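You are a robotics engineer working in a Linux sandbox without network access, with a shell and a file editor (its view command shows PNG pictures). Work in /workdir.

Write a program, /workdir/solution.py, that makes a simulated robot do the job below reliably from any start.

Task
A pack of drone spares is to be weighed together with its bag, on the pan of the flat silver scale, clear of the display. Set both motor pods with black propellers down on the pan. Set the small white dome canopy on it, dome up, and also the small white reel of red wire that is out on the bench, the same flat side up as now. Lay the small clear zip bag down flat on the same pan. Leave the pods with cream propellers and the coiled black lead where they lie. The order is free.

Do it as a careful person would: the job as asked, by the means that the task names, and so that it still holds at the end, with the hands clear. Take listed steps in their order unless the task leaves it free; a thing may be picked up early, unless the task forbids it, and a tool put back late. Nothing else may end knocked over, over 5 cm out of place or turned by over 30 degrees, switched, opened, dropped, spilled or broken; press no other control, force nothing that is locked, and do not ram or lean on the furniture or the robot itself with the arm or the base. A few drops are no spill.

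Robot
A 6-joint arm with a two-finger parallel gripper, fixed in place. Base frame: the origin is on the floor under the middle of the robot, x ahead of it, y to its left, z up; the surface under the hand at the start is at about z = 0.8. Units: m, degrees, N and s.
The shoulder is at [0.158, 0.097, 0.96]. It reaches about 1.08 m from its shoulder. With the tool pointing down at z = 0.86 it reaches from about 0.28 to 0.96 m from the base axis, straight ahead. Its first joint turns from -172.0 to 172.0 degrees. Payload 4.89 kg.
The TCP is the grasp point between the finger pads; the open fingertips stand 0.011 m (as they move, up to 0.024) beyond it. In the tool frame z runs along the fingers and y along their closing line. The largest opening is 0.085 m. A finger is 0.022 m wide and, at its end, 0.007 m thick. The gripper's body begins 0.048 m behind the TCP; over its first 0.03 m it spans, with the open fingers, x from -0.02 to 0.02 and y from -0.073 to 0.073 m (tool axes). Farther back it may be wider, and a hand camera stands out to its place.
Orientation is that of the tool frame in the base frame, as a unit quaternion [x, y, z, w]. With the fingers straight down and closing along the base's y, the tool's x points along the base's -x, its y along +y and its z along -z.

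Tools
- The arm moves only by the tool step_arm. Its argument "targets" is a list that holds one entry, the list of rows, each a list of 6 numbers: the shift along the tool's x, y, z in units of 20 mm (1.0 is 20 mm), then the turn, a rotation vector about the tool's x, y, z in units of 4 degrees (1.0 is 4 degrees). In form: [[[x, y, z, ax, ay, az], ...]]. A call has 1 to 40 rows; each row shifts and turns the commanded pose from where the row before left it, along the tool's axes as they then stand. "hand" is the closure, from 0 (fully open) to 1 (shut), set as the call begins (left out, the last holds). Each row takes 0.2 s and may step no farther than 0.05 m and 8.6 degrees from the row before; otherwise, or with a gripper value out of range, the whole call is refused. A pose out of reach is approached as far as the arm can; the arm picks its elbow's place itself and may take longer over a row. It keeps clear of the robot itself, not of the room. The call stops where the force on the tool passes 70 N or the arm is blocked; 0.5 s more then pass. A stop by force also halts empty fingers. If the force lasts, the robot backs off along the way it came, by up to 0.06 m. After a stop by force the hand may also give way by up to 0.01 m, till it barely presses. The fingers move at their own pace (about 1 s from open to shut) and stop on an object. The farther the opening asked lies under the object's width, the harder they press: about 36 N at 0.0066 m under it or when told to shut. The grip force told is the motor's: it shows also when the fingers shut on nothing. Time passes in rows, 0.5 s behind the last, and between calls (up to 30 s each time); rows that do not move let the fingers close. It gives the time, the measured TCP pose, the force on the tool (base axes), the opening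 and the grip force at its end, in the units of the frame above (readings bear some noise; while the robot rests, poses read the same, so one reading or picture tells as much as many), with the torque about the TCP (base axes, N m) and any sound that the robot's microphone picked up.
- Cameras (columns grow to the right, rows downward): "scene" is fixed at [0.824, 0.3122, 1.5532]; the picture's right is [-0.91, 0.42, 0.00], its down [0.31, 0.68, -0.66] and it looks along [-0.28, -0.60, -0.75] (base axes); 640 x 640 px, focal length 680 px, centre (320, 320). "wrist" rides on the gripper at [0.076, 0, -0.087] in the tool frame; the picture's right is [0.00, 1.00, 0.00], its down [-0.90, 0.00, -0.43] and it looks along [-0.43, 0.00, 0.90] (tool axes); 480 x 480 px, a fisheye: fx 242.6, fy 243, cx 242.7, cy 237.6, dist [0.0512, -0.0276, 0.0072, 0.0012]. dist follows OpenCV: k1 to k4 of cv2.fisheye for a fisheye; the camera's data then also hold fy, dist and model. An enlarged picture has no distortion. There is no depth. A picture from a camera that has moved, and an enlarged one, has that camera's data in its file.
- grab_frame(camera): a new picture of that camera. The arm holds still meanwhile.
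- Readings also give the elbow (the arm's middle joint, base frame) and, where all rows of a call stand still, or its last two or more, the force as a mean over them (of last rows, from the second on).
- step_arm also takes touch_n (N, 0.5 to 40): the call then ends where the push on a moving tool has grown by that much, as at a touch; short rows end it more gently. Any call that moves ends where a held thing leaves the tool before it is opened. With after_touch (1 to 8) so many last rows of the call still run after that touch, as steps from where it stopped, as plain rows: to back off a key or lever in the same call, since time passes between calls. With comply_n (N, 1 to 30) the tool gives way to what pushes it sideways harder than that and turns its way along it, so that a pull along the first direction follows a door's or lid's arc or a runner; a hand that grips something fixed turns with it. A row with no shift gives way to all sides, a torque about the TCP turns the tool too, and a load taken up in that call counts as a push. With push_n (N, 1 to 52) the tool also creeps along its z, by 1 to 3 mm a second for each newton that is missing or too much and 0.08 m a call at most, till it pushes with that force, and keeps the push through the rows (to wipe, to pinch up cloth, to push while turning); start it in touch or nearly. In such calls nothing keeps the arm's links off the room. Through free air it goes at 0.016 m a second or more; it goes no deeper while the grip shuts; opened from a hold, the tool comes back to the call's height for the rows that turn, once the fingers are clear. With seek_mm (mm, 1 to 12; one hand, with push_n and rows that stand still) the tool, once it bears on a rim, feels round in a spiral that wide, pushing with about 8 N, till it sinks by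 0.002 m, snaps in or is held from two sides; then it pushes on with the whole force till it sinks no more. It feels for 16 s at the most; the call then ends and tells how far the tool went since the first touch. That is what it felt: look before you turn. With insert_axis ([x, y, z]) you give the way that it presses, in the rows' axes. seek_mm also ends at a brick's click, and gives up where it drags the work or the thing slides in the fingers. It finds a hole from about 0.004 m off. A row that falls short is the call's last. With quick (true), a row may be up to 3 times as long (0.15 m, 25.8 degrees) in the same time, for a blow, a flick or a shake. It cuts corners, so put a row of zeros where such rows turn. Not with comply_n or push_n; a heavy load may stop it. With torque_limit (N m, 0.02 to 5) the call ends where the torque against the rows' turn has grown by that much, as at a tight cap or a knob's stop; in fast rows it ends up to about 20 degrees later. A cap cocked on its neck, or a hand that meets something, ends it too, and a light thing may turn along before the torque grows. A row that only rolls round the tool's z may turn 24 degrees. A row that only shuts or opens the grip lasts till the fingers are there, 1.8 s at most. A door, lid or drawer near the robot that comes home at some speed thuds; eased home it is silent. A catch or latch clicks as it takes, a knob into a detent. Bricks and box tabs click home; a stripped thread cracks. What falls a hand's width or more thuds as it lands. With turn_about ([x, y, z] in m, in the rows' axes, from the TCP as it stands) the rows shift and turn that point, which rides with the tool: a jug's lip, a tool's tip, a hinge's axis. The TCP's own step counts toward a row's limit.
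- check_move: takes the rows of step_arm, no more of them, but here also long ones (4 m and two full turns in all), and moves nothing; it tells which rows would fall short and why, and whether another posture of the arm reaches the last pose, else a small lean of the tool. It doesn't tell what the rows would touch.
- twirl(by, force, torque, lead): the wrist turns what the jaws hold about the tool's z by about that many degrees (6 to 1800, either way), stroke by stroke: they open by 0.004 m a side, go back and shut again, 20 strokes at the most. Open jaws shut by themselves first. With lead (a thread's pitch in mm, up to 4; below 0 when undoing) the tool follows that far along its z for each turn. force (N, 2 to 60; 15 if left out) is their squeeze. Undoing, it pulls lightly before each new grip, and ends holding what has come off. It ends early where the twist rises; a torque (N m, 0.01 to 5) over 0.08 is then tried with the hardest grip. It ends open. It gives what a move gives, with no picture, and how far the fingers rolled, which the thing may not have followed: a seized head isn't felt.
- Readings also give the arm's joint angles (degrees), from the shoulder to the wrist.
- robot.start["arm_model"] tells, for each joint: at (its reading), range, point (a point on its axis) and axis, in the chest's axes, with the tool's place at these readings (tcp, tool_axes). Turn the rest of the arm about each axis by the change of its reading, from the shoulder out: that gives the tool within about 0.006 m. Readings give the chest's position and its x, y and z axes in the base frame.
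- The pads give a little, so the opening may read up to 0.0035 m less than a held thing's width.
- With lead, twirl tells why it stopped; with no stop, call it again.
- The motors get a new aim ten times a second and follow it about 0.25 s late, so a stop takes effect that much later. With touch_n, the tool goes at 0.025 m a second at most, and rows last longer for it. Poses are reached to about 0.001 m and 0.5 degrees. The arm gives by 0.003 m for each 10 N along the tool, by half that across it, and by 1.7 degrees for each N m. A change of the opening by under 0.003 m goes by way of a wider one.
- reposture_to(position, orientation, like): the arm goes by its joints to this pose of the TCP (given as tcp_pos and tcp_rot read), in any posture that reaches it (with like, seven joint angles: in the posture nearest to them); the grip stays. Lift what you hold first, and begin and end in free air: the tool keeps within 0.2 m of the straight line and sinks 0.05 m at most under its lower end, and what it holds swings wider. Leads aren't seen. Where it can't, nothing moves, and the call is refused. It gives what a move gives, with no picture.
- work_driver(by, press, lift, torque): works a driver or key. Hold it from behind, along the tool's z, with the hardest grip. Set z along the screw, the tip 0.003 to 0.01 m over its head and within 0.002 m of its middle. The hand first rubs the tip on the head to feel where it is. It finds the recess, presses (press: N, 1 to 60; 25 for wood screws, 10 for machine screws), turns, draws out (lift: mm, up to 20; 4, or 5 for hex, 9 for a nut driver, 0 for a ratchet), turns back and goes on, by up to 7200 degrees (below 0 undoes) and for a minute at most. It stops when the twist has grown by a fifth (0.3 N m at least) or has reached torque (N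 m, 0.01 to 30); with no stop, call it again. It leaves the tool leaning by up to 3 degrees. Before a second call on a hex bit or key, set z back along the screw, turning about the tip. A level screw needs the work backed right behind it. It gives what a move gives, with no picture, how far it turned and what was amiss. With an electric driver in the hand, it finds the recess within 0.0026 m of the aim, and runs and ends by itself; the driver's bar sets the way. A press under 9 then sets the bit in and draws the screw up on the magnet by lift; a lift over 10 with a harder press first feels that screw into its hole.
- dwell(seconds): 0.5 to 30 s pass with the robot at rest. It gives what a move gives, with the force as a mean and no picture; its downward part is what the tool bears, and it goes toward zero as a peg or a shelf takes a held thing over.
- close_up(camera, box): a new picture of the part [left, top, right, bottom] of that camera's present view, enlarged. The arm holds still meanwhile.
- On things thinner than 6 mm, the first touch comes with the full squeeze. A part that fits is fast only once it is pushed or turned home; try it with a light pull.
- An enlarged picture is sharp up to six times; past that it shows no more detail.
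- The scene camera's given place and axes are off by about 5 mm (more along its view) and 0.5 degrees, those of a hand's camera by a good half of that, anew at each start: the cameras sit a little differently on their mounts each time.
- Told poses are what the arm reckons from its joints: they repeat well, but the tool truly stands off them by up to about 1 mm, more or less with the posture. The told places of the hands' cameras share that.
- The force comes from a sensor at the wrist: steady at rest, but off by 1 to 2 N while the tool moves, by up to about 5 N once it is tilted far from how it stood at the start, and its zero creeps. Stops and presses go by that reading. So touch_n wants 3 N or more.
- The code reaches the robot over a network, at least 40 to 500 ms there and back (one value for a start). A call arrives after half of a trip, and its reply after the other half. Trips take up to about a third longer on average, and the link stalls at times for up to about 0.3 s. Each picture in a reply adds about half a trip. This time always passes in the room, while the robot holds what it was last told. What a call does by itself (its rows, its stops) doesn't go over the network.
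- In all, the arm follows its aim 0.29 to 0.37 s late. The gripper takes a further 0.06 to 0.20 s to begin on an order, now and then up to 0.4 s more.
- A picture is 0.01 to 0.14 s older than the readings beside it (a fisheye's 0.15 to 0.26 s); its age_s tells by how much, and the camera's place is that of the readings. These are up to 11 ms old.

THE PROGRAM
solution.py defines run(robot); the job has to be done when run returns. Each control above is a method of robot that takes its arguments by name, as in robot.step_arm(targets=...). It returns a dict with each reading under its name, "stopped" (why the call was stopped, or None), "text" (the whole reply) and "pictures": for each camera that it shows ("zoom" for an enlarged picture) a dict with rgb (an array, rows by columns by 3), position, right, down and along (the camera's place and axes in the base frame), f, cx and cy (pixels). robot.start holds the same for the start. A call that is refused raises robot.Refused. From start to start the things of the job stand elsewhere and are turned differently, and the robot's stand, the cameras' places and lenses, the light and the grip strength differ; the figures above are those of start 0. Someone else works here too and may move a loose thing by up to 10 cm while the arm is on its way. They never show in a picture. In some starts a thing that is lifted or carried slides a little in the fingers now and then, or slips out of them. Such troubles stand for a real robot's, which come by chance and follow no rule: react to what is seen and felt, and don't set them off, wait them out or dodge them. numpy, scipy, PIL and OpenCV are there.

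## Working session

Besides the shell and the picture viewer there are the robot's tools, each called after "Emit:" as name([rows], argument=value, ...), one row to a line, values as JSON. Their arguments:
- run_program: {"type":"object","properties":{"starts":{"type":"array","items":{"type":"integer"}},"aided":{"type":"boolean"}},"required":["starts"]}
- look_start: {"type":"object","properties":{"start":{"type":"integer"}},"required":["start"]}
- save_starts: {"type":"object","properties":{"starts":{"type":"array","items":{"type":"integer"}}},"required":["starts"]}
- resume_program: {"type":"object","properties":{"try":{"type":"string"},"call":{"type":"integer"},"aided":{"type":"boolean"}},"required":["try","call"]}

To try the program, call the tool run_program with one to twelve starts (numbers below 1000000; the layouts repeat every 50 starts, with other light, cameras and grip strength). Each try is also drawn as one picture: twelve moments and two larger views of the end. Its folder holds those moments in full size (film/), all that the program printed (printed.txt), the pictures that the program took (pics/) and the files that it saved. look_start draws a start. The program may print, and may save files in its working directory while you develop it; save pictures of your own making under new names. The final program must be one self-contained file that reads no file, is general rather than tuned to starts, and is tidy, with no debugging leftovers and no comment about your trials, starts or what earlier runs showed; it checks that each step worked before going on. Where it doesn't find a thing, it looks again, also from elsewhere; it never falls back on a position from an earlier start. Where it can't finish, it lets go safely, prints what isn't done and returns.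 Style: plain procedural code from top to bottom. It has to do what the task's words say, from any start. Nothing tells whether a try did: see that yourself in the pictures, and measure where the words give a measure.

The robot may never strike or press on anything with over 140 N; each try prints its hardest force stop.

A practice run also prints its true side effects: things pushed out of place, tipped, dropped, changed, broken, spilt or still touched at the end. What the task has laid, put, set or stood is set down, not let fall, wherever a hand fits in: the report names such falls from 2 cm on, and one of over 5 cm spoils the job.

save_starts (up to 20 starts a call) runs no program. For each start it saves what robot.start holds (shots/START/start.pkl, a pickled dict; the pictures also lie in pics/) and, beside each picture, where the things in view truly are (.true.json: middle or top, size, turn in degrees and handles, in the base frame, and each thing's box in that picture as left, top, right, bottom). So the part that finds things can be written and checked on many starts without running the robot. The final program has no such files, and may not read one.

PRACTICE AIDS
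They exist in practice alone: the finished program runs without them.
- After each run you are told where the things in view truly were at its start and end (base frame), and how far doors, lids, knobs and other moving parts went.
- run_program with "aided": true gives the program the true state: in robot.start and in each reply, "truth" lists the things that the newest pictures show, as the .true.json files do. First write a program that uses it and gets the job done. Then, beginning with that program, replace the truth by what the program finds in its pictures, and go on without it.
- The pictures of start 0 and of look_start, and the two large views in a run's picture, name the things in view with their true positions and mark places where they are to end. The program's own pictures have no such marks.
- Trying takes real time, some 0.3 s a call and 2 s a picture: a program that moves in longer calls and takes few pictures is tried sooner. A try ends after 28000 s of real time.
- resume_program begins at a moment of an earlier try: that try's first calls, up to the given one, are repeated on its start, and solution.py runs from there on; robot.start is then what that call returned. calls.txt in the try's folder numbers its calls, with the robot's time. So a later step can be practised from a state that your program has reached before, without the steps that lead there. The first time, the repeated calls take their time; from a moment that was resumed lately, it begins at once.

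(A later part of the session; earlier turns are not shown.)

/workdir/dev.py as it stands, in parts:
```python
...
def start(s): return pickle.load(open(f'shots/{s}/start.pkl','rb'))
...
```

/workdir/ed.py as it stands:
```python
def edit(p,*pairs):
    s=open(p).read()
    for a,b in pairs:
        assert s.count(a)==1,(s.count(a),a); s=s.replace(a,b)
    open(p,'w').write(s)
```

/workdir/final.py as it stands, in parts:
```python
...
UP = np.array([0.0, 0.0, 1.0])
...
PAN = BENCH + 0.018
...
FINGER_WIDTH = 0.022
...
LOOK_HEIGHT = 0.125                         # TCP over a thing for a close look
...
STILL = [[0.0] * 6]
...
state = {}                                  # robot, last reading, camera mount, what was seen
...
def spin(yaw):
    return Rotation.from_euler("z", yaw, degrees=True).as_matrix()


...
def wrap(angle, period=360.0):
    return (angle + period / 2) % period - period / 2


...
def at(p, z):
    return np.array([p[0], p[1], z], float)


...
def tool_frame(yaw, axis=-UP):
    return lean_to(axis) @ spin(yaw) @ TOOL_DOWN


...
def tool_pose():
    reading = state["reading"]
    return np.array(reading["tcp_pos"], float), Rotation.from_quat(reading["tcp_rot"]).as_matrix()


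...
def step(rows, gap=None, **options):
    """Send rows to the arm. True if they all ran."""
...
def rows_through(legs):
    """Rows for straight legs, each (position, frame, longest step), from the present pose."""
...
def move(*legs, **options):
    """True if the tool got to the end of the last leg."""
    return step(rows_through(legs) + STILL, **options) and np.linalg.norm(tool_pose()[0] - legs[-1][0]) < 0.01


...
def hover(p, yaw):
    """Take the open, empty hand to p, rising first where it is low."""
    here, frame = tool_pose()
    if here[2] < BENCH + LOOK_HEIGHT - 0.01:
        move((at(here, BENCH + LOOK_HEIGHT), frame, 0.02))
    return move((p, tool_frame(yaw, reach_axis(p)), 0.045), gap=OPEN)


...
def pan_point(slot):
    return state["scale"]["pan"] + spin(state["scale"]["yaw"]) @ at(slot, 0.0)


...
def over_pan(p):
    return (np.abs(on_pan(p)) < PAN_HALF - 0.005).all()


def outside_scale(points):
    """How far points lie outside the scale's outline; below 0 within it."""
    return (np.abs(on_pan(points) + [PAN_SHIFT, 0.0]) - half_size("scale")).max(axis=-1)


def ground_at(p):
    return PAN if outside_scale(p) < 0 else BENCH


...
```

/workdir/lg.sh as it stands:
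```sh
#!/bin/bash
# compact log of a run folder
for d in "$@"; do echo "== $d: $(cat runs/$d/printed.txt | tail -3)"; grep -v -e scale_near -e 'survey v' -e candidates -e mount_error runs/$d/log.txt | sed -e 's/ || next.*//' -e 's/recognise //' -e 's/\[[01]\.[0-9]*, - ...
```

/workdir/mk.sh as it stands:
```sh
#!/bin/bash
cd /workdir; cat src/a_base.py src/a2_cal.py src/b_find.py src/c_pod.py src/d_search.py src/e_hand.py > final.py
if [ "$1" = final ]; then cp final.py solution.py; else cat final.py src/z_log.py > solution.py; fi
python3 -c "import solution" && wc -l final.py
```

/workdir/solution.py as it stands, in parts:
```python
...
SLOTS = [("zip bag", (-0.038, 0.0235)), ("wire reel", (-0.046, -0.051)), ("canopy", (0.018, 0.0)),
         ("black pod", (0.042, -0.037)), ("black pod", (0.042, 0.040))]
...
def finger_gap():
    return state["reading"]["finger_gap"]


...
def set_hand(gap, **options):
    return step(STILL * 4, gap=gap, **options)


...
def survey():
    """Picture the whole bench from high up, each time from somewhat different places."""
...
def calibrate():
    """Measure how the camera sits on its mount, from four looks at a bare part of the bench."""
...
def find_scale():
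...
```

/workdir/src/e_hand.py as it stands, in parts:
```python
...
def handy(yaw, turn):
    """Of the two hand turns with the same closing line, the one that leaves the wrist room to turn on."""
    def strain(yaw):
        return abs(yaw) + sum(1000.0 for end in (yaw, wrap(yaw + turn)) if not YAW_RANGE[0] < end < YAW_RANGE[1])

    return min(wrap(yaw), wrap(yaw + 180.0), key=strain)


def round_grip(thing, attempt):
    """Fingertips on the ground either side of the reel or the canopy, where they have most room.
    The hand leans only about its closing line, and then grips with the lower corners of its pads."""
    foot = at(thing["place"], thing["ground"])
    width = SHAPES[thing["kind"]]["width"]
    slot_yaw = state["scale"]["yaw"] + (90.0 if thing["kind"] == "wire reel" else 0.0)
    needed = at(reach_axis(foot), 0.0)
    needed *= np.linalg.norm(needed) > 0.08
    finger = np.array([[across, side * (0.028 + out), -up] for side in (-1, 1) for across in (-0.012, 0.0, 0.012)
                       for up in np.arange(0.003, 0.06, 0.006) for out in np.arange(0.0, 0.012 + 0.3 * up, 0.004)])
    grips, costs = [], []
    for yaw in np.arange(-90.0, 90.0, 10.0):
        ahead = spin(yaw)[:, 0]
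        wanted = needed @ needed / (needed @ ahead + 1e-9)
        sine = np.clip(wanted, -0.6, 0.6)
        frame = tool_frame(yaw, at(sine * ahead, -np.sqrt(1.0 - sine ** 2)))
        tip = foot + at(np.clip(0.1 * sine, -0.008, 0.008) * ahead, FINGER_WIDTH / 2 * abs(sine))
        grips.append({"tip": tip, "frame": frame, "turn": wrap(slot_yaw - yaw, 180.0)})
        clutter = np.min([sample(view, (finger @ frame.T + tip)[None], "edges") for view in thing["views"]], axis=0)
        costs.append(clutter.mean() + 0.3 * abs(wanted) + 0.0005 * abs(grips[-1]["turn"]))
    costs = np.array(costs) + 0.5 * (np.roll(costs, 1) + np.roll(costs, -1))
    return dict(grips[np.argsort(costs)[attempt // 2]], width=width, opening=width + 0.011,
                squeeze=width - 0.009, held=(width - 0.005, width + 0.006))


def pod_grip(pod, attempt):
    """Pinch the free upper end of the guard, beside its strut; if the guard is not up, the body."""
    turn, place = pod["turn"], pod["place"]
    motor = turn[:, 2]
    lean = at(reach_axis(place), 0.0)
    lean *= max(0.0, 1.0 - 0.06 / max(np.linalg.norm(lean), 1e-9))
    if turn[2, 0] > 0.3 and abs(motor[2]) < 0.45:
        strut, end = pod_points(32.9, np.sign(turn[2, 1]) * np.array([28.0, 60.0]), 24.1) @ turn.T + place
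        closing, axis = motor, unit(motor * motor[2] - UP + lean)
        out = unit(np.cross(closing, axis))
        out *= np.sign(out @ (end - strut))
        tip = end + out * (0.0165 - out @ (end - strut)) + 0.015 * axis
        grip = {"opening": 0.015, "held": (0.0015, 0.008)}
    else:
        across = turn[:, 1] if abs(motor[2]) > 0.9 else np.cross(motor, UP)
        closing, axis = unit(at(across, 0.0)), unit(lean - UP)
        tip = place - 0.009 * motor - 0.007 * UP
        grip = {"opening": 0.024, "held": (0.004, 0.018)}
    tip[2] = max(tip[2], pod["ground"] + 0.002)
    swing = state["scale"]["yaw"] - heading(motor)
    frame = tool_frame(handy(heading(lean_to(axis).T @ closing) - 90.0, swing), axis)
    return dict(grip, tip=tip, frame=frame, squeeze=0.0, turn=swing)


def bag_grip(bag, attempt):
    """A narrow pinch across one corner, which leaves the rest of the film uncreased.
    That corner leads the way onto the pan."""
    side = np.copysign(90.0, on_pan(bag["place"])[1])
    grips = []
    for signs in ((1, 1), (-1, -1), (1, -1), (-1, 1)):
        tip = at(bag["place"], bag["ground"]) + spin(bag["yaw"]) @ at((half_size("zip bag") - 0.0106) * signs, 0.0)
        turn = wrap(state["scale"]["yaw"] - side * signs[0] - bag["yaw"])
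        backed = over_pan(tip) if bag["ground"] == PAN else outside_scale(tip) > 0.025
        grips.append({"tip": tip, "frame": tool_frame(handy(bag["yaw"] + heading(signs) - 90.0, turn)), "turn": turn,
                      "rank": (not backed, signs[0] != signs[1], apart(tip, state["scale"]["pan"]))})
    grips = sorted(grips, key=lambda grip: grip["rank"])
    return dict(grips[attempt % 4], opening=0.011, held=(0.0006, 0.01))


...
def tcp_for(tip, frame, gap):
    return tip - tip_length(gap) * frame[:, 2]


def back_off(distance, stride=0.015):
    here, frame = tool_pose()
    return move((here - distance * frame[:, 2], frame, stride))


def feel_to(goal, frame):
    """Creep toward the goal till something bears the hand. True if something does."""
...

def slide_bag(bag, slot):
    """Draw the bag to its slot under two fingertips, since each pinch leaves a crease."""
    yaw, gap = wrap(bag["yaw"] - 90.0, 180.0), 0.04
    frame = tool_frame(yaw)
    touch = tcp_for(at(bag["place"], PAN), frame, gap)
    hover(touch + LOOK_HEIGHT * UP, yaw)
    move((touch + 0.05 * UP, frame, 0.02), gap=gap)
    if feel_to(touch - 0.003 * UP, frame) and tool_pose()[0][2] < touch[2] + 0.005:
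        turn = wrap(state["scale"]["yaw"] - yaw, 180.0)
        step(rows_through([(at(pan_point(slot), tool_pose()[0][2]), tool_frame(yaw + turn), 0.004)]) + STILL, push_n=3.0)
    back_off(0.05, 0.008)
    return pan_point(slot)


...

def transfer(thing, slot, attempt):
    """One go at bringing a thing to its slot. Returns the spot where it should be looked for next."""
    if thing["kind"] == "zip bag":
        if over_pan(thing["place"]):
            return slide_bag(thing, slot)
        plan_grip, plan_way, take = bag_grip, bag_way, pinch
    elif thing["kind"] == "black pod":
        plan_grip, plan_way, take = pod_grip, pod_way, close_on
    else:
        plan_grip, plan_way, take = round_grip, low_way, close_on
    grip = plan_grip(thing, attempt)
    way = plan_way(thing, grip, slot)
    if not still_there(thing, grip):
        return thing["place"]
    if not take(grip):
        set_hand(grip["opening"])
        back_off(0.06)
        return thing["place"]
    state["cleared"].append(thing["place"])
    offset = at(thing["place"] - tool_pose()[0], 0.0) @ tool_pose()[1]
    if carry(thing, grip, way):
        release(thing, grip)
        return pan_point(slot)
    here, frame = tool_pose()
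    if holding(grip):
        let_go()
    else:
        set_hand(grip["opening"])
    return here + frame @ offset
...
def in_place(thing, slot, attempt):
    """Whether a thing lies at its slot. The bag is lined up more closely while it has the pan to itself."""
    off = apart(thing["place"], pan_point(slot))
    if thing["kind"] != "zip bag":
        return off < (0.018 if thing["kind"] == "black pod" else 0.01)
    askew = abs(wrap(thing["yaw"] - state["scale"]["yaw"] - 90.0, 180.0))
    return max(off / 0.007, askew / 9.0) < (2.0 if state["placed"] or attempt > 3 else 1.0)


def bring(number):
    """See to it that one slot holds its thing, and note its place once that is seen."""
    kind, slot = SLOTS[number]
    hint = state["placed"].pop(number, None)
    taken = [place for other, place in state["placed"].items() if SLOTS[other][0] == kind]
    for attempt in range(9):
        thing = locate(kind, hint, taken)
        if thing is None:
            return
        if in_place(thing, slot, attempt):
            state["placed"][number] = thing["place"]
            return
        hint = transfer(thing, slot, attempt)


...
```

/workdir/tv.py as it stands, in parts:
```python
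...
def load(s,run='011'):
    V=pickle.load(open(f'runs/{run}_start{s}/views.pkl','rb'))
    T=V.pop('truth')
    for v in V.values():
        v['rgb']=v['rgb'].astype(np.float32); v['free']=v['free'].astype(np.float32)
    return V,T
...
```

View /workdir/v/a.png

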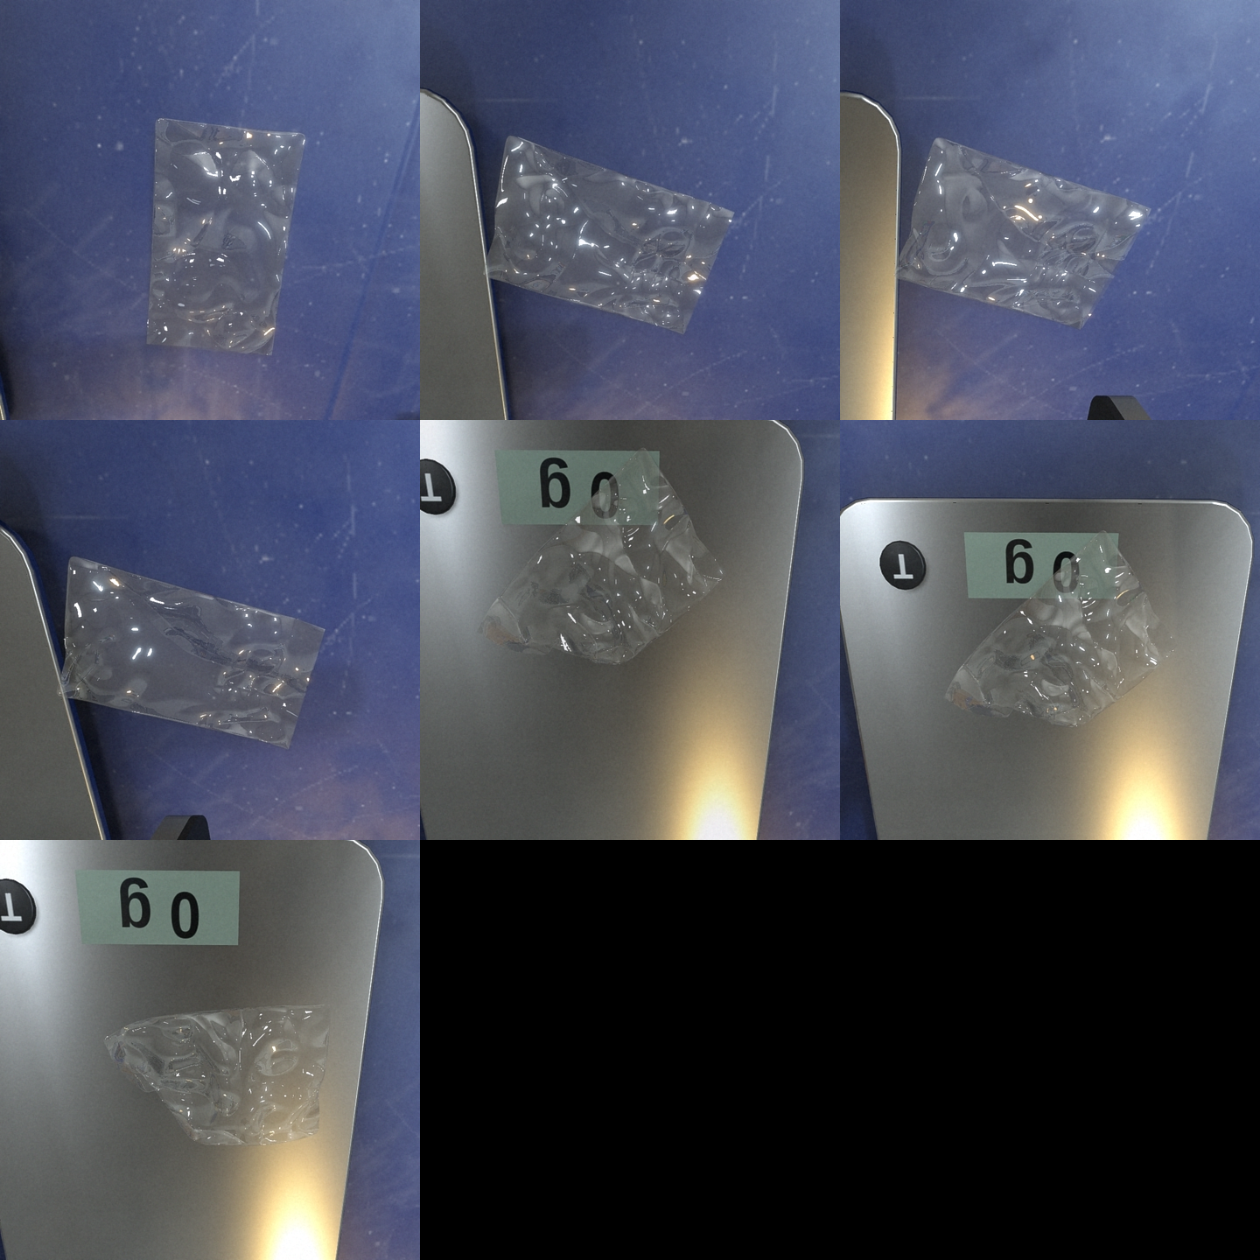

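```bash
cd /workdir; sed -n 1,200p runs/021_start54/calls.txt | cut -c1-150 | sed -n 25,85p; python3 -c "
import cv2,numpy as np
ims=[cv2.imread('runs/021_start54/film/'+n) for n in ['03_88s.png','04_119s.png','05_156s.png','06_184s.png']]
print(ims[0].shape)
cv2.imwrite('v/a.png',np.vstack([np.hstack(ims[:2]),np.hstack(ims[2:])]))"
```

```text
25 32.3 s step_arm
26 32.6 s close_up
27 38.6 s step_arm
28 38.8 s close_up
29 56.7 s step_arm
30 57.0 s close_up
31 58.7 s step_arm
32 58.9 s close_up
33 61.0 s step_arm
34 61.2 s close_up
35 68.0 s step_arm
36 68.3 s close_up
37 71.5 s step_arm
38 73.2 s step_arm
39 75.2 s step_arm
40 76.4 s step_arm
41 83.1 s step_arm
42 84.3 s step_arm
43 88.4 s step_arm
44 90.5 s step_arm
45 90.8 s grab_frame
46 92.5 s step_arm
47 94.2 s step_arm
48 94.5 s close_up
49 96.2 s step_arm
50 96.4 s close_up
51 98.5 s step_arm
52 98.8 s close_up
53 105.5 s step_arm
54 105.7 s close_up
55 109.1 s step_arm
56 110.7 s step_arm
57 112.7 s step_arm
58 114.0 s step_arm
59 116.2 s step_arm
60 117.5 s step_arm
61 118.7 s step_arm
62 120.4 s step_arm
63 122.4 s step_arm
64 123.6 s step_arm
65 126.5 s step_arm
66 127.8 s step_arm
67 129.0 s step_arm
68 130.7 s step_arm
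69 132.7 s step_arm
70 134.0 s step_arm
71 136.8 s step_arm
72 138.1 s step_arm
73 146.9 s step_arm
74 148.4 s step_arm
75 150.3 s step_arm
76 151.5 s step_arm
77 153.5 s step_arm
78 156.0 s step_arm
79 156.2 s grab_frame
80 157.8 s step_arm
81 162.5 s step_arm
82 162.8 s close_up
83 164.5 s step_arm
84 164.8 s close_up
85 166.9 s step_arm
(400, 640, 3)
```

View /workdir/v/a.png

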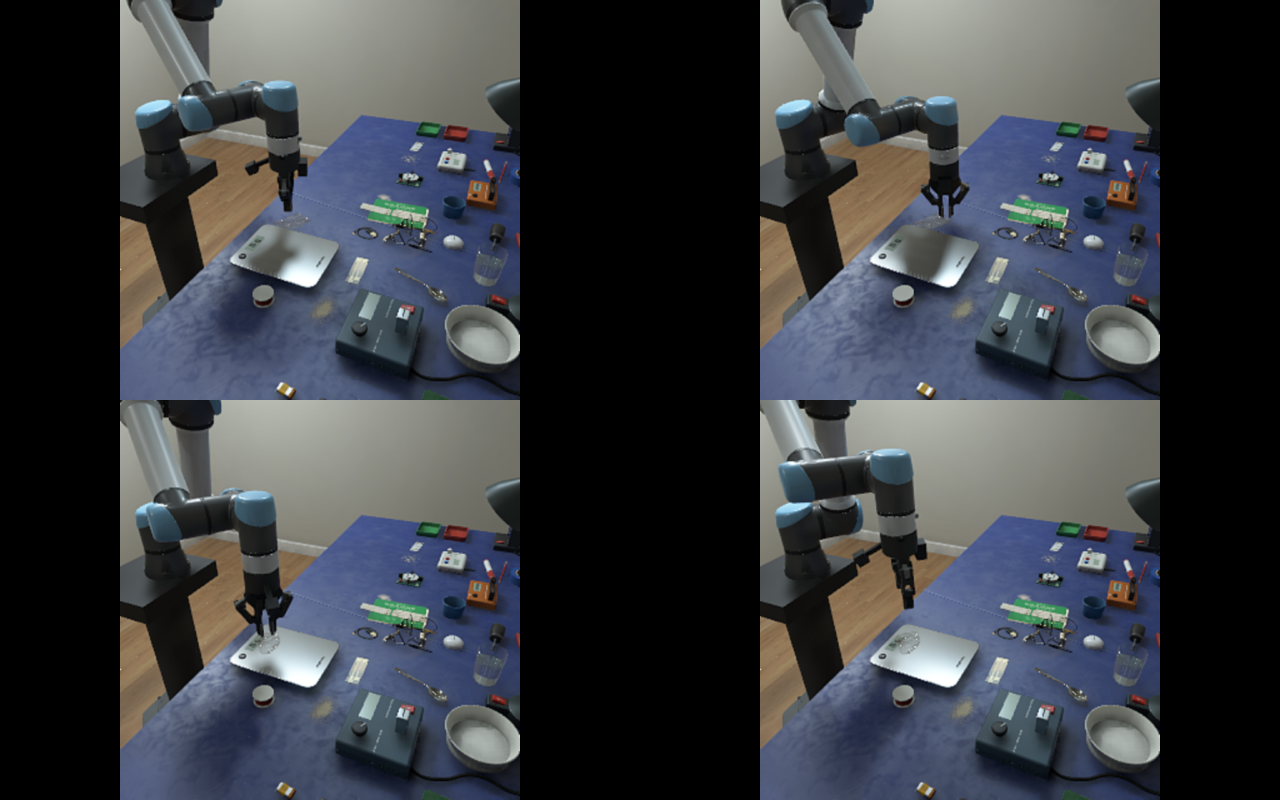

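```bash
cd /workdir; for d in $(ls runs | grep -E '^0(1[4-9]|2)'); do [ -f runs/$d/log.txt ] && ./lg.sh $d | grep 'zip bag' | grep -E 'transfer|pinch' | sed -e 's/\[ *[0-9.]*\] v[0-9]* zip bag: //' -e 's/step STOPPED.*gap 0.0000 \/ carry False/SLIP/' -e 's/transfer zip bag//' -e 's/like [0-9.]* //' -e "s/^/$d /" | cut -c1-200; done
```

```text
015_start0 fit 0.67 pan [-12, 184] yaw -5.2 /  yaw -50 lean 0 turn 95 / f 8.7 / f 8.8 / pinch gap 0.0017 grip 4 / f 5.2 / carry gap 0.0017 grip 5
015_start1 fit 0.66 pan [-13, 184] yaw -5.7 /  yaw -51 lean 0 turn 95 / f 9.2 / pinch gap 0.0017 grip 1 / f 5.3 / carry gap 0.0017 grip 2
015_start1 fit 0.47 pan [-76, 96] yaw -33.6 /  yaw 11 lean 0 turn -57 / f 9.2 / f 9.2 / f 9.2 / pinch gap 0.0011 grip 20 / f 5.2 / carry gap 0.0011 grip 20
015_start13 fit 0.66 pan [-13, 184] yaw -5.5 /  yaw -50 lean 0 turn 95 / f 9.0 / pinch gap 0.0012 grip 2 / f 5.3 / carry False gap 0.0003 grip 0
015_start2 fit 0.69 pan [-11, 184] yaw -5.6 /  yaw -51 lean 0 turn 96 / f 9.3 / f 9.1 / pinch gap 0.0016 grip 3 / f 5.0 / carry gap 0.0016 grip 3
015_start3 fit 0.69 pan [-12, 184] yaw -5.3 /  yaw -50 lean 0 turn 95 / f 9.2 / pinch gap 0.0011 grip 3 / f 5.1 / carry False gap 0.0004 grip 0
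015_start3 fit 0.44 pan [-62, 107] yaw -53.6 /  yaw -9 lean 0 turn -36 / f 9.3 / f 9.2 / f 8.9 / pinch gap 0.0011 grip 39 / f 5.2 / carry gap 0.0008 grip 39
015_start4 fit 0.69 pan [-12, 184] yaw -5.3 /  yaw -50 lean 0 turn 95 / f 8.8 / f 8.8 / pinch gap 0.0012 grip 33 / f 5.0 / carry gap 0.0012 grip 33
015_start5 fit 0.68 pan [-12, 184] yaw -5.4 /  yaw -50 lean 0 turn 95 / f 9.2 / pinch gap 0.0012 grip 25 / carry False gap 0.0000 grip 25
015_start6 fit 0.69 pan [-12, 184] yaw -5.3 /  yaw -50 lean 0 turn 95 / f 9.0 / pinch gap 0.0008 grip 23 / SLIP gap 0.0000 grip 18
017_start13 fit 0.64 pan [-13, 184] yaw -5.3 /  yaw -50 lean 0 turn 95 / f 9.0 / f 9.1 / pinch gap 0.0015 grip 5 / f 5.1 / carry gap 0.0015 grip 5 /  [0.586, -0.226, 0.825] (0.93, 0.834)
017_start18 fit 0.67 pan [-12, 184] yaw -5.6 /  yaw -51 lean 0 turn 96 / f 8.7 / pinch gap 0.0015 grip 14 / f 5.2 / carry gap 0.0012 grip 14 /  [0.534, -0.229, 0.824] (0.97, 0.832)
017_start30 fit 0.66 pan [-11, 184] yaw -5.3 /  yaw -50 lean 0 turn 95 / f 9.0 / pinch gap 0.0016 grip 12 / f 5.1 / carry gap 0.0016 grip 12 /  [0.638, -0.278, 0.825] (0.96, 0.835)
017_start4 fit 0.68 pan [-12, 183] yaw -5.4 /  yaw -50 lean 0 turn 95 / f 8.8 / pinch gap 0.0016 grip 7 / SLIP gap 0.0000 grip 0 /  [0.591, -0.13, 0.81] (0.96, 0.826)
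017_start4 fit 0.53 pan [-87, 118] yaw 71.4 /  yaw -64 lean 0 turn -161 / f 8.8 / f 8.6 / f 8.6 / pinch gap 0.0012 grip 33 / f 5.5 / carry gap 0.0008 grip 32 /  [0.65, -0.233, 0.827] (0.91, 0.837)
017_start4 fit 0.54 pan [-25, 17] yaw 69.8 / f 4.1 / slide_bag done /  [0.638, -0.227, 0.824] (0.9, 0.832)
017_start5 fit 0.69 pan [-12, 184] yaw -5.1 /  yaw -50 lean 0 turn 95 / f 9.1 / pinch gap 0.0015 grip 3 / f 5.4 / carry gap 0.0015 grip 3 /  [0.589, -0.224, 0.824] (0.97, 0.832)
017_start7 fit 0.69 pan [-11, 183] yaw -5.5 /  yaw -50 lean 0 turn 95 / f 8.8 / pinch gap 0.0017 grip 2 / f 5.4 / carry gap 0.0017 grip 3 /  [0.59, -0.171, 0.823] (0.95, 0.831)
017_start7 fit 0.45 pan [-37, 33] yaw -88.9 / f 3.9 / slide_bag done /  [0.589, -0.179, 0.823] (0.95, 0.839)
017_start8 fit 0.67 pan [-12, 184] yaw -5.0 /  yaw -50 lean 0 turn 95 / f 9.5 / f 9.4 / pinch gap 0.0016 grip 4 / f 5.3 / carry gap 0.0016 grip 4 /  [0.541, -0.176, 0.825] (0.9, 0.84)
017_start9 fit 0.67 pan [-13, 184] yaw -5.8 /  yaw -51 lean 0 turn 95 / f 9.4 / pinch gap 0.0016 grip 28 / f 5.3 / carry gap 0.0012 grip 28 /  [0.584, -0.175, 0.824] (0.96, 0.834)
018_start10 fit 0.69 pan [-11, 184] yaw -5.4 /  yaw -50 lean 0 turn 95 / f 9.1 / pinch gap 0.0016 grip 2 / f 4.9 / carry gap 0.0016 grip 2 /  [0.534, -0.277, 0.824] (0.97, 0.832)
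018_start11 fit 0.63 pan [-13, 182] yaw -5.5 /  yaw -50 lean 0 turn 95 / f 8.7 / f 8.8 / pinch gap 0.0014 grip 39 / f 5.1 / carry gap 0.0014 grip 39 /  [0.539, -0.272, 0.826] (0.93, 0.835)
018_start13 fit 0.65 pan [-13, 184] yaw -5.6 /  yaw -51 lean 0 turn 95 / f 9.1 / pinch gap 0.0015 grip 3 / f 5.4 / carry gap 0.0015 grip 3 /  [0.584, -0.226, 0.824] (0.98, 0.833)
018_start14 fit 0.67 pan [-12, 184] yaw -5.2 /  yaw -50 lean 0 turn 95 / f 8.8 / f 9.0 / pinch gap 0.0016 grip 22 / f 5.1 / carry gap 0.0016 grip 22 /  [0.589, -0.224, 0.826] (0.94, 0.836)
018_start30 fit 0.66 pan [-11, 184] yaw -5.3 /  yaw -50 lean 0 turn 95 / f 8.9 / pinch gap 0.0016 grip 12 / f 5.2 / carry gap 0.0016 grip 12 /  [0.637, -0.275, 0.825] (0.97, 0.833)
018_start30 fit 0.61 pan [-39, 24] yaw -77.3 / f 4.5 / slide_bag done /  [0.638, -0.275, 0.823] (0.96, 0.84)
018_start4 fit 0.69 pan [-11, 184] yaw -5.2 /  yaw -50 lean 0 turn 95 / f 8.7 / pinch gap 0.0012 grip 5 / SLIP gap 0.0000 grip 0 /  [0.628, -0.097, 0.805] (1.0, 0.812)
018_start4 fit 0.68 pan [-49, 152] yaw 38.4 /  yaw -7 lean 0 turn -128 / f 8.7 / f 8.6 / pinch gap 0.0008 grip 33 / SLIP gap 0.0000 grip 27 /  [0.547, -0.142, 0.81] (0.92, 0.822)
018_start4 fit 0.47 pan [-128, 107] yaw 69.7 /  yaw -65 lean 0 turn 20 / f 9.0 / f 8.7 / f 8.7 / pinch gap 0.0016 grip 4 / f 5.0 / carry gap 0.0012 grip 4 /  [0.632, -0.226, 0.826] (0.87, 0.837)
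018_start4 fit 0.50 pan [-44, 26] yaw -70.9 / f 4.2 / slide_bag done /  [0.638, -0.227, 0.823] (0.9, 0.829)
020_start65 fit 0.66 pan [-12, 184] yaw -5.6 /  yaw -51 lean 0 turn 96 / f 9.2 / pinch gap 0.0017 grip 4 / f 20.0 / carry gap 0.0017 grip 4 /  [0.583, -0.226, 0.824] (0.97, 0.832)
020_start67 fit 0.68 pan [-12, 185] yaw -5.6 /  yaw -51 lean 0 turn 95 / f 8.9 / pinch gap 0.0016 grip 1 / f 20.2 / carry gap 0.0016 grip 0 /  [0.589, -0.224, 0.824] (0.98, 0.831)
020_start69 fit 0.67 pan [-13, 184] yaw -5.7 /  yaw -51 lean 0 turn 95 / f 9.1 / pinch gap 0.0013 grip 44 / f 20.1 / carry gap 0.0013 grip 44 /  [0.587, -0.277, 0.825] (0.94, 0.835)
020_start70 fit 0.68 pan [-12, 184] yaw -5.4 /  yaw -50 lean 0 turn 95 / f 9.2 / pinch gap 0.0016 grip 2 / f 19.9 / carry gap 0.0016 grip 1 /  [0.584, -0.224, 0.824] (0.98, 0.834)
020_start72 fit 0.65 pan [-12, 184] yaw -5.0 /  yaw -50 lean 0 turn 95 / f 9.2 / pinch gap 0.0011 grip 40 / f 20.1 / carry gap 0.0008 grip 40 /  [0.534, -0.177, 0.824] (0.97, 0.832)
020_start73 fit 0.66 pan [-12, 184] yaw -5.3 /  yaw -50 lean 0 turn 95 / f 9.3 / pinch gap 0.0017 grip 3 / f 20.1 / carry gap 0.0012 grip 2 /  [0.59, -0.172, 0.824] (0.97, 0.833)
020_start74 fit 0.69 pan [-11, 184] yaw -5.2 /  yaw -50 lean 0 turn 95 / f 9.1 / pinch gap 0.0013 grip 29 / carry False gap 0.0005 grip 29 /  [0.541, -0.229, 0.825] (0.97, 0.833)
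020_start74 fit 0.60 pan [-13, 4] yaw 85.7 / f 4.4 / slide_bag done /  [0.539, -0.224, 0.823] (0.96, 0.838)
021_start54 fit 0.68 pan [-13, 184] yaw -5.6 /  yaw -51 lean 0 turn 95 / f 8.9 / pinch gap 0.0011 grip 5 / SLIP gap 0.0000 grip 0 /  [0.608, -0.118, 0.807] (0.99, 0.82)
021_start54 fit 0.58 pan [-70, 132] yaw 72.7 /  yaw -62 lean 0 turn -163 / f 9.1 / f 8.9 / f 9.1 / pinch gap 0.0011 grip 35 / f 20.4 / carry gap 0.0008 grip 34 /  [0.61, -0.243, 0.824] (0.78, 0.834)
021_start54 fit 0.44 pan [-65, 7] yaw -48.3 / f 4.3 / slide_bag done /  [0.636, -0.226, 0.822] (0.78, 0.832)
021_start55 fit 0.66 pan [-13, 184] yaw -5.7 /  yaw -51 lean 0 turn 96 / f 9.0 / pinch gap 0.0018 grip 4 / f 20.2 / carry gap 0.0018 grip 4 /  [0.587, -0.222, 0.825] (0.97, 0.834)
021_start63 fit 0.65 pan [-12, 184] yaw -5.6 /  yaw -51 lean 0 turn 96 / f 9.4 / pinch gap 0.0017 grip 1 / f 20.4 / carry gap 0.0017 grip 1 /  [0.592, -0.231, 0.823] (0.97, 0.832)
021_start68 fit 0.68 pan [-12, 184] yaw -5.4 /  yaw -50 lean 0 turn 95 / f 8.8 / f 8.8 / pinch gap 0.0016 grip 24 / f 20.1 / carry gap 0.0013 grip 23 /  [0.535, -0.226, 0.825] (0.95, 0.836)
021_start68 fit 0.58 pan [-42, 24] yaw -79.6 / f 4.0 / slide_bag done /  [0.54, -0.226, 0.823] (0.94, 0.84)
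021_start76 fit 0.68 pan [-11, 183] yaw -5.1 /  yaw -50 lean 0 turn 95 / f 8.4 / pinch gap 0.0013 grip 43 / f 20.1 / carry gap 0.0000 grip 41 /  [0.586, -0.223, 0.825] (0.96, 0.835)
021_start78 fit 0.65 pan [-12, 185] yaw -5.5 /  yaw -50 lean 0 turn 95 / f 9.5 / pinch gap 0.0016 grip 1 / f 20.5 / carry gap 0.0016 grip 1 /  [0.583, -0.277, 0.824] (0.98, 0.833)
021_start80 fit 0.63 pan [-12, 184] yaw -5.5 /  yaw -50 lean 0 turn 95 / f 9.1 / pinch gap 0.0013 grip 36 / f 20.3 / carry gap 0.0008 grip 36 /  [0.637, -0.272, 0.824] (0.97, 0.833)
```

```bash
cd /workdir; rm -rf src_bak_2030; cp -r src src_bak_2030; python3 - <<'E'
from ed import edit
edit('src/e_hand.py',
('def round_grip(thing, attempt):','def round_grip(thing, misses):'),
('grips[np.argsort(costs)[attempt // 2]]','grips[np.argsort(costs)[misses]]'),
('def pod_grip(pod, attempt):','def pod_grip(pod, misses):'),
('def bag_grip(bag, attempt):','def bag_grip(bag, misses):'),
('''    return dict(grips[attempt % 4], opening=0.011, held=(0.0006, 0.01))
''','''    return dict(grips[misses % 4], opening=0.011, held=(0.0006, 0.01))


def bag_press(bag):
    """Where two fingertips press the bag on level ground: on the pan if they can, else farthest
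    from the scale. None if there is no such place."""
    presses = []
    for offset in ((0.0, 0.0), (0.032, 0.0), (-0.032, 0.0), (0.0, 0.016), (0.0, -0.016)):
        yaw, gap = (bag["yaw"], 0.026) if offset[0] else (bag["yaw"] - 90.0, 0.04)
        spot = bag["place"] + spin(bag["yaw"]) @ at(offset, 0.0)
        corners = np.array(list(product((-0.5, 0.5), (-0.5, 0.5), [0.0]))) * [FINGER_WIDTH, gap + 0.014, 0.0]
        outside = outside_scale(spot + corners @ spin(yaw).T)
        presses.append({"tip": at(spot, ground_at(spot)), "yaw": yaw, "gap": gap, "room": outside.min()})
        if over_pan(spot) and outside.max() < -0.003:
            return presses[-1]
    return max((press for press in presses if press["room"] > 0.008), key=lambda press: press["room"], default=None)
'''),
('''def slide_bag(bag, slot):
    """Draw the bag to its slot under two fingertips, since each pinch leaves a crease."""
    yaw, gap = wrap(bag["yaw"] - 90.0, 180.0), 0.04
    frame = tool_frame(yaw)
    touch = tcp_for(at(bag["place"], PAN), frame, gap)
    hover(touch + LOOK_HEIGHT * UP, yaw)
    move((touch + 0.05 * UP, frame, 0.02), gap=gap)
    if feel_to(touch - 0.003 * UP, frame) and tool_pose()[0][2] < touch[2] + 0.005:
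        turn = wrap(state["scale"]["yaw"] - yaw, 180.0)
        step(rows_through([(at(pan_point(slot), tool_pose()[0][2]), tool_frame(yaw + turn), 0.004)]) + STILL, push_n=3.0)
    back_off(0.05, 0.008)
    return pan_point(slot)
''','''def slide_bag(bag, press, goal, goal_yaw):
    """Draw the bag to a goal under two fingertips, which leaves no crease. Returns the goal."""
    turn = wrap(goal_yaw - bag["yaw"], 180.0)
    yaw = handy(press["yaw"], turn)
    frame = tool_frame(yaw)
    touch = tcp_for(press["tip"], frame, press["gap"])
    hover(touch + LOOK_HEIGHT * UP, yaw)
    move((touch + 0.05 * UP, frame, 0.02), gap=press["gap"])
    if feel_to(touch - 0.003 * UP, frame) and tool_pose()[0][2] < touch[2] + 0.005:
        end = at(goal + spin(turn) @ (touch - bag["place"]), tool_pose()[0][2])
        step(rows_through([(end, tool_frame(yaw + turn), 0.004)]) + STILL, push_n=3.0)
    back_off(0.05, 0.008)
    return goal
'''),
('''def transfer(thing, slot, attempt):
    """One go at bringing a thing to its slot. Returns the spot where it should be looked for next."""
    if thing["kind"] == "zip bag":
        if over_pan(thing["place"]):
            return slide_bag(thing, slot)
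''','''def transfer(thing, slot):
    """One go at bringing a thing to its slot. Returns the spot where it should be looked for next.
    A bag that has slipped is drawn onto the pan, or away from the scale's edge to where it was picked up."""
    if thing["kind"] == "zip bag":
        press, origin = bag_press(thing), state["origin"]
        if press and over_pan(press["tip"]):
            return slide_bag(thing, press, pan_point(slot), state["scale"]["yaw"] + 90.0)
        if press and origin and outside_scale(thing["place"]) < 0.07:
            state["origin"] = None
            return slide_bag(thing, press, origin["place"], origin["yaw"])
'''),
('grip = plan_grip(thing, attempt)','grip = plan_grip(thing, state["misses"])'),
('''    if not take(grip):
        set_hand''','''    if not take(grip):
        state["misses"] += 1
        set_hand'''),
('''    state["cleared"].append(thing["place"])
''','''    state["cleared"].append(thing["place"])
    state["origin"] = state["origin"] or thing
'''),
('''    for attempt in range(9):
        thing = locate''','''    state.update(misses=0, origin=None)
    for attempt in range(12):
        thing = locate'''),
('hint = transfer(thing, slot, attempt)','hint = transfer(thing, slot)'),
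)
E
cat src/x_drop.py; grep -E 'mount_error|scale_near' runs/021_start54/log.txt | head -3; python3 - <<'E'
import pickle
s=pickle.load(open('/workdir/shots/0/start.pkl','rb')); print(s['arm_model']['point'][0], s['chest position'], list(s))
d=pickle.load(open('/workdir/runs/021_start54/v02_zipbag.pkl','rb')); print(d['scale'])
E
```

```text
# experiment: pods only, each let go once on its way
SLOTS[:] = SLOTS[3:]
_carry = carry
_dropped = []
def carry(thing, grip, way):
    import os
    n = int(os.getcwd().split('start')[-1]) if 'start' in os.getcwd() else int(abs(state['mount_error'][0]) * 1e7)
    if len(_dropped) > len(state['placed']): return _carry(thing, grip, way)
    _dropped.append(1)
    f = np.random.default_rng(n + 100 * len(_dropped)).uniform(0, 1)
    here, frame = tool_pose(); offset = here - at(thing["place"], thing["ground"])
    mid = (way[0][0] * (1 - f) + way[1][0] * f, way[1][1] * f)
    move(*[(place + spin(turn) @ offset, spin(turn) @ frame, 0.012) for place, turn in (way[0], mid)])
    set_hand(0.016)
    set_hand(0.0)
    print('DROP at %.2f' % f, file=open('log.txt', 'a'))
    return False
[ 32.3] mount_error [-3.3 -0.4  2.9] [0.12 0.18 0.06] left 0.08 n 1268
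[ 38.6] scale_near True ([0.6763, -0.2493, 0.818], np.float64(-0.3))
[211.2] scale_near True ([0.6758, -0.2495, 0.818], np.float64(-0.5))
[0.06, 0.0, 0.0] [-0.0, 0.0001, 0.96] ['stopped', 'text', 'time_s', 'tcp_pos', 'tcp_rot', 'ft_force', 'torque', 'finger_gap', 'grip_force', 'joint angles', 'elbow', 'chest position', 'chest axes', 'pictures', 'arm_model']
{'middle': array([ 0.65828483, -0.24915163,  0.818     ]), 'yaw': np.float64(-0.3255539177086559), 'pan': array([ 0.67628454, -0.2492539 ,  0.818     ])}
```

```bash
cd /workdir; sed -i 's/if state\["placed"\] or attempt > 3 else/if state["placed"] or attempt > 6 else/' src/e_hand.py; cat > src/x_bag.py <<'E'

# experiment: bag only, let go once on its way
SLOTS[:] = SLOTS[:1]
_carry = carry
_dropped = []
def carry(thing, grip, way):
    import os
    n = int(os.getcwd().split('start')[-1]) if 'start' in os.getcwd() else int(abs(state['mount_error'][0]) * 1e7)
    if _dropped: return _carry(thing, grip, way)
    _dropped.append(1)
    f = [0.45, 0.6, 0.75, 0.9, 1.0, 1.15, 1.35][n % 7]
    here, frame = grip["at"], tool_pose()[1]; offset = here - at(thing["place"], thing["ground"])
    k = int(f); g = f - k
    mid = (way[k][0] * (1 - g) + way[k + 1][0] * g, way[k][1] * (1 - g) + way[k + 1][1] * g)
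    move(*[(place + spin(turn) @ offset, spin(turn) @ frame, 0.012) for place, turn in way[:k + 1] + [mid]])
    set_hand(0.011)
    print('DROP at %.2f n %d' % (f, n), file=open('log.txt', 'a'))
    return False
def holding(grip, _h=holding):
    return _h(grip) and finger_gap() < 0.008
def do_job():
    survey(); calibrate(); find_scale(); bring(0)
E
./mk.sh; cat src/x_bag.py >> solution.py; python3 -c "import solution"; grep -h DROP runs/019*/log.txt | head -3
```

```text
1107 final.py
DROP at 0.00
DROP at 0.49
DROP at 0.55
```

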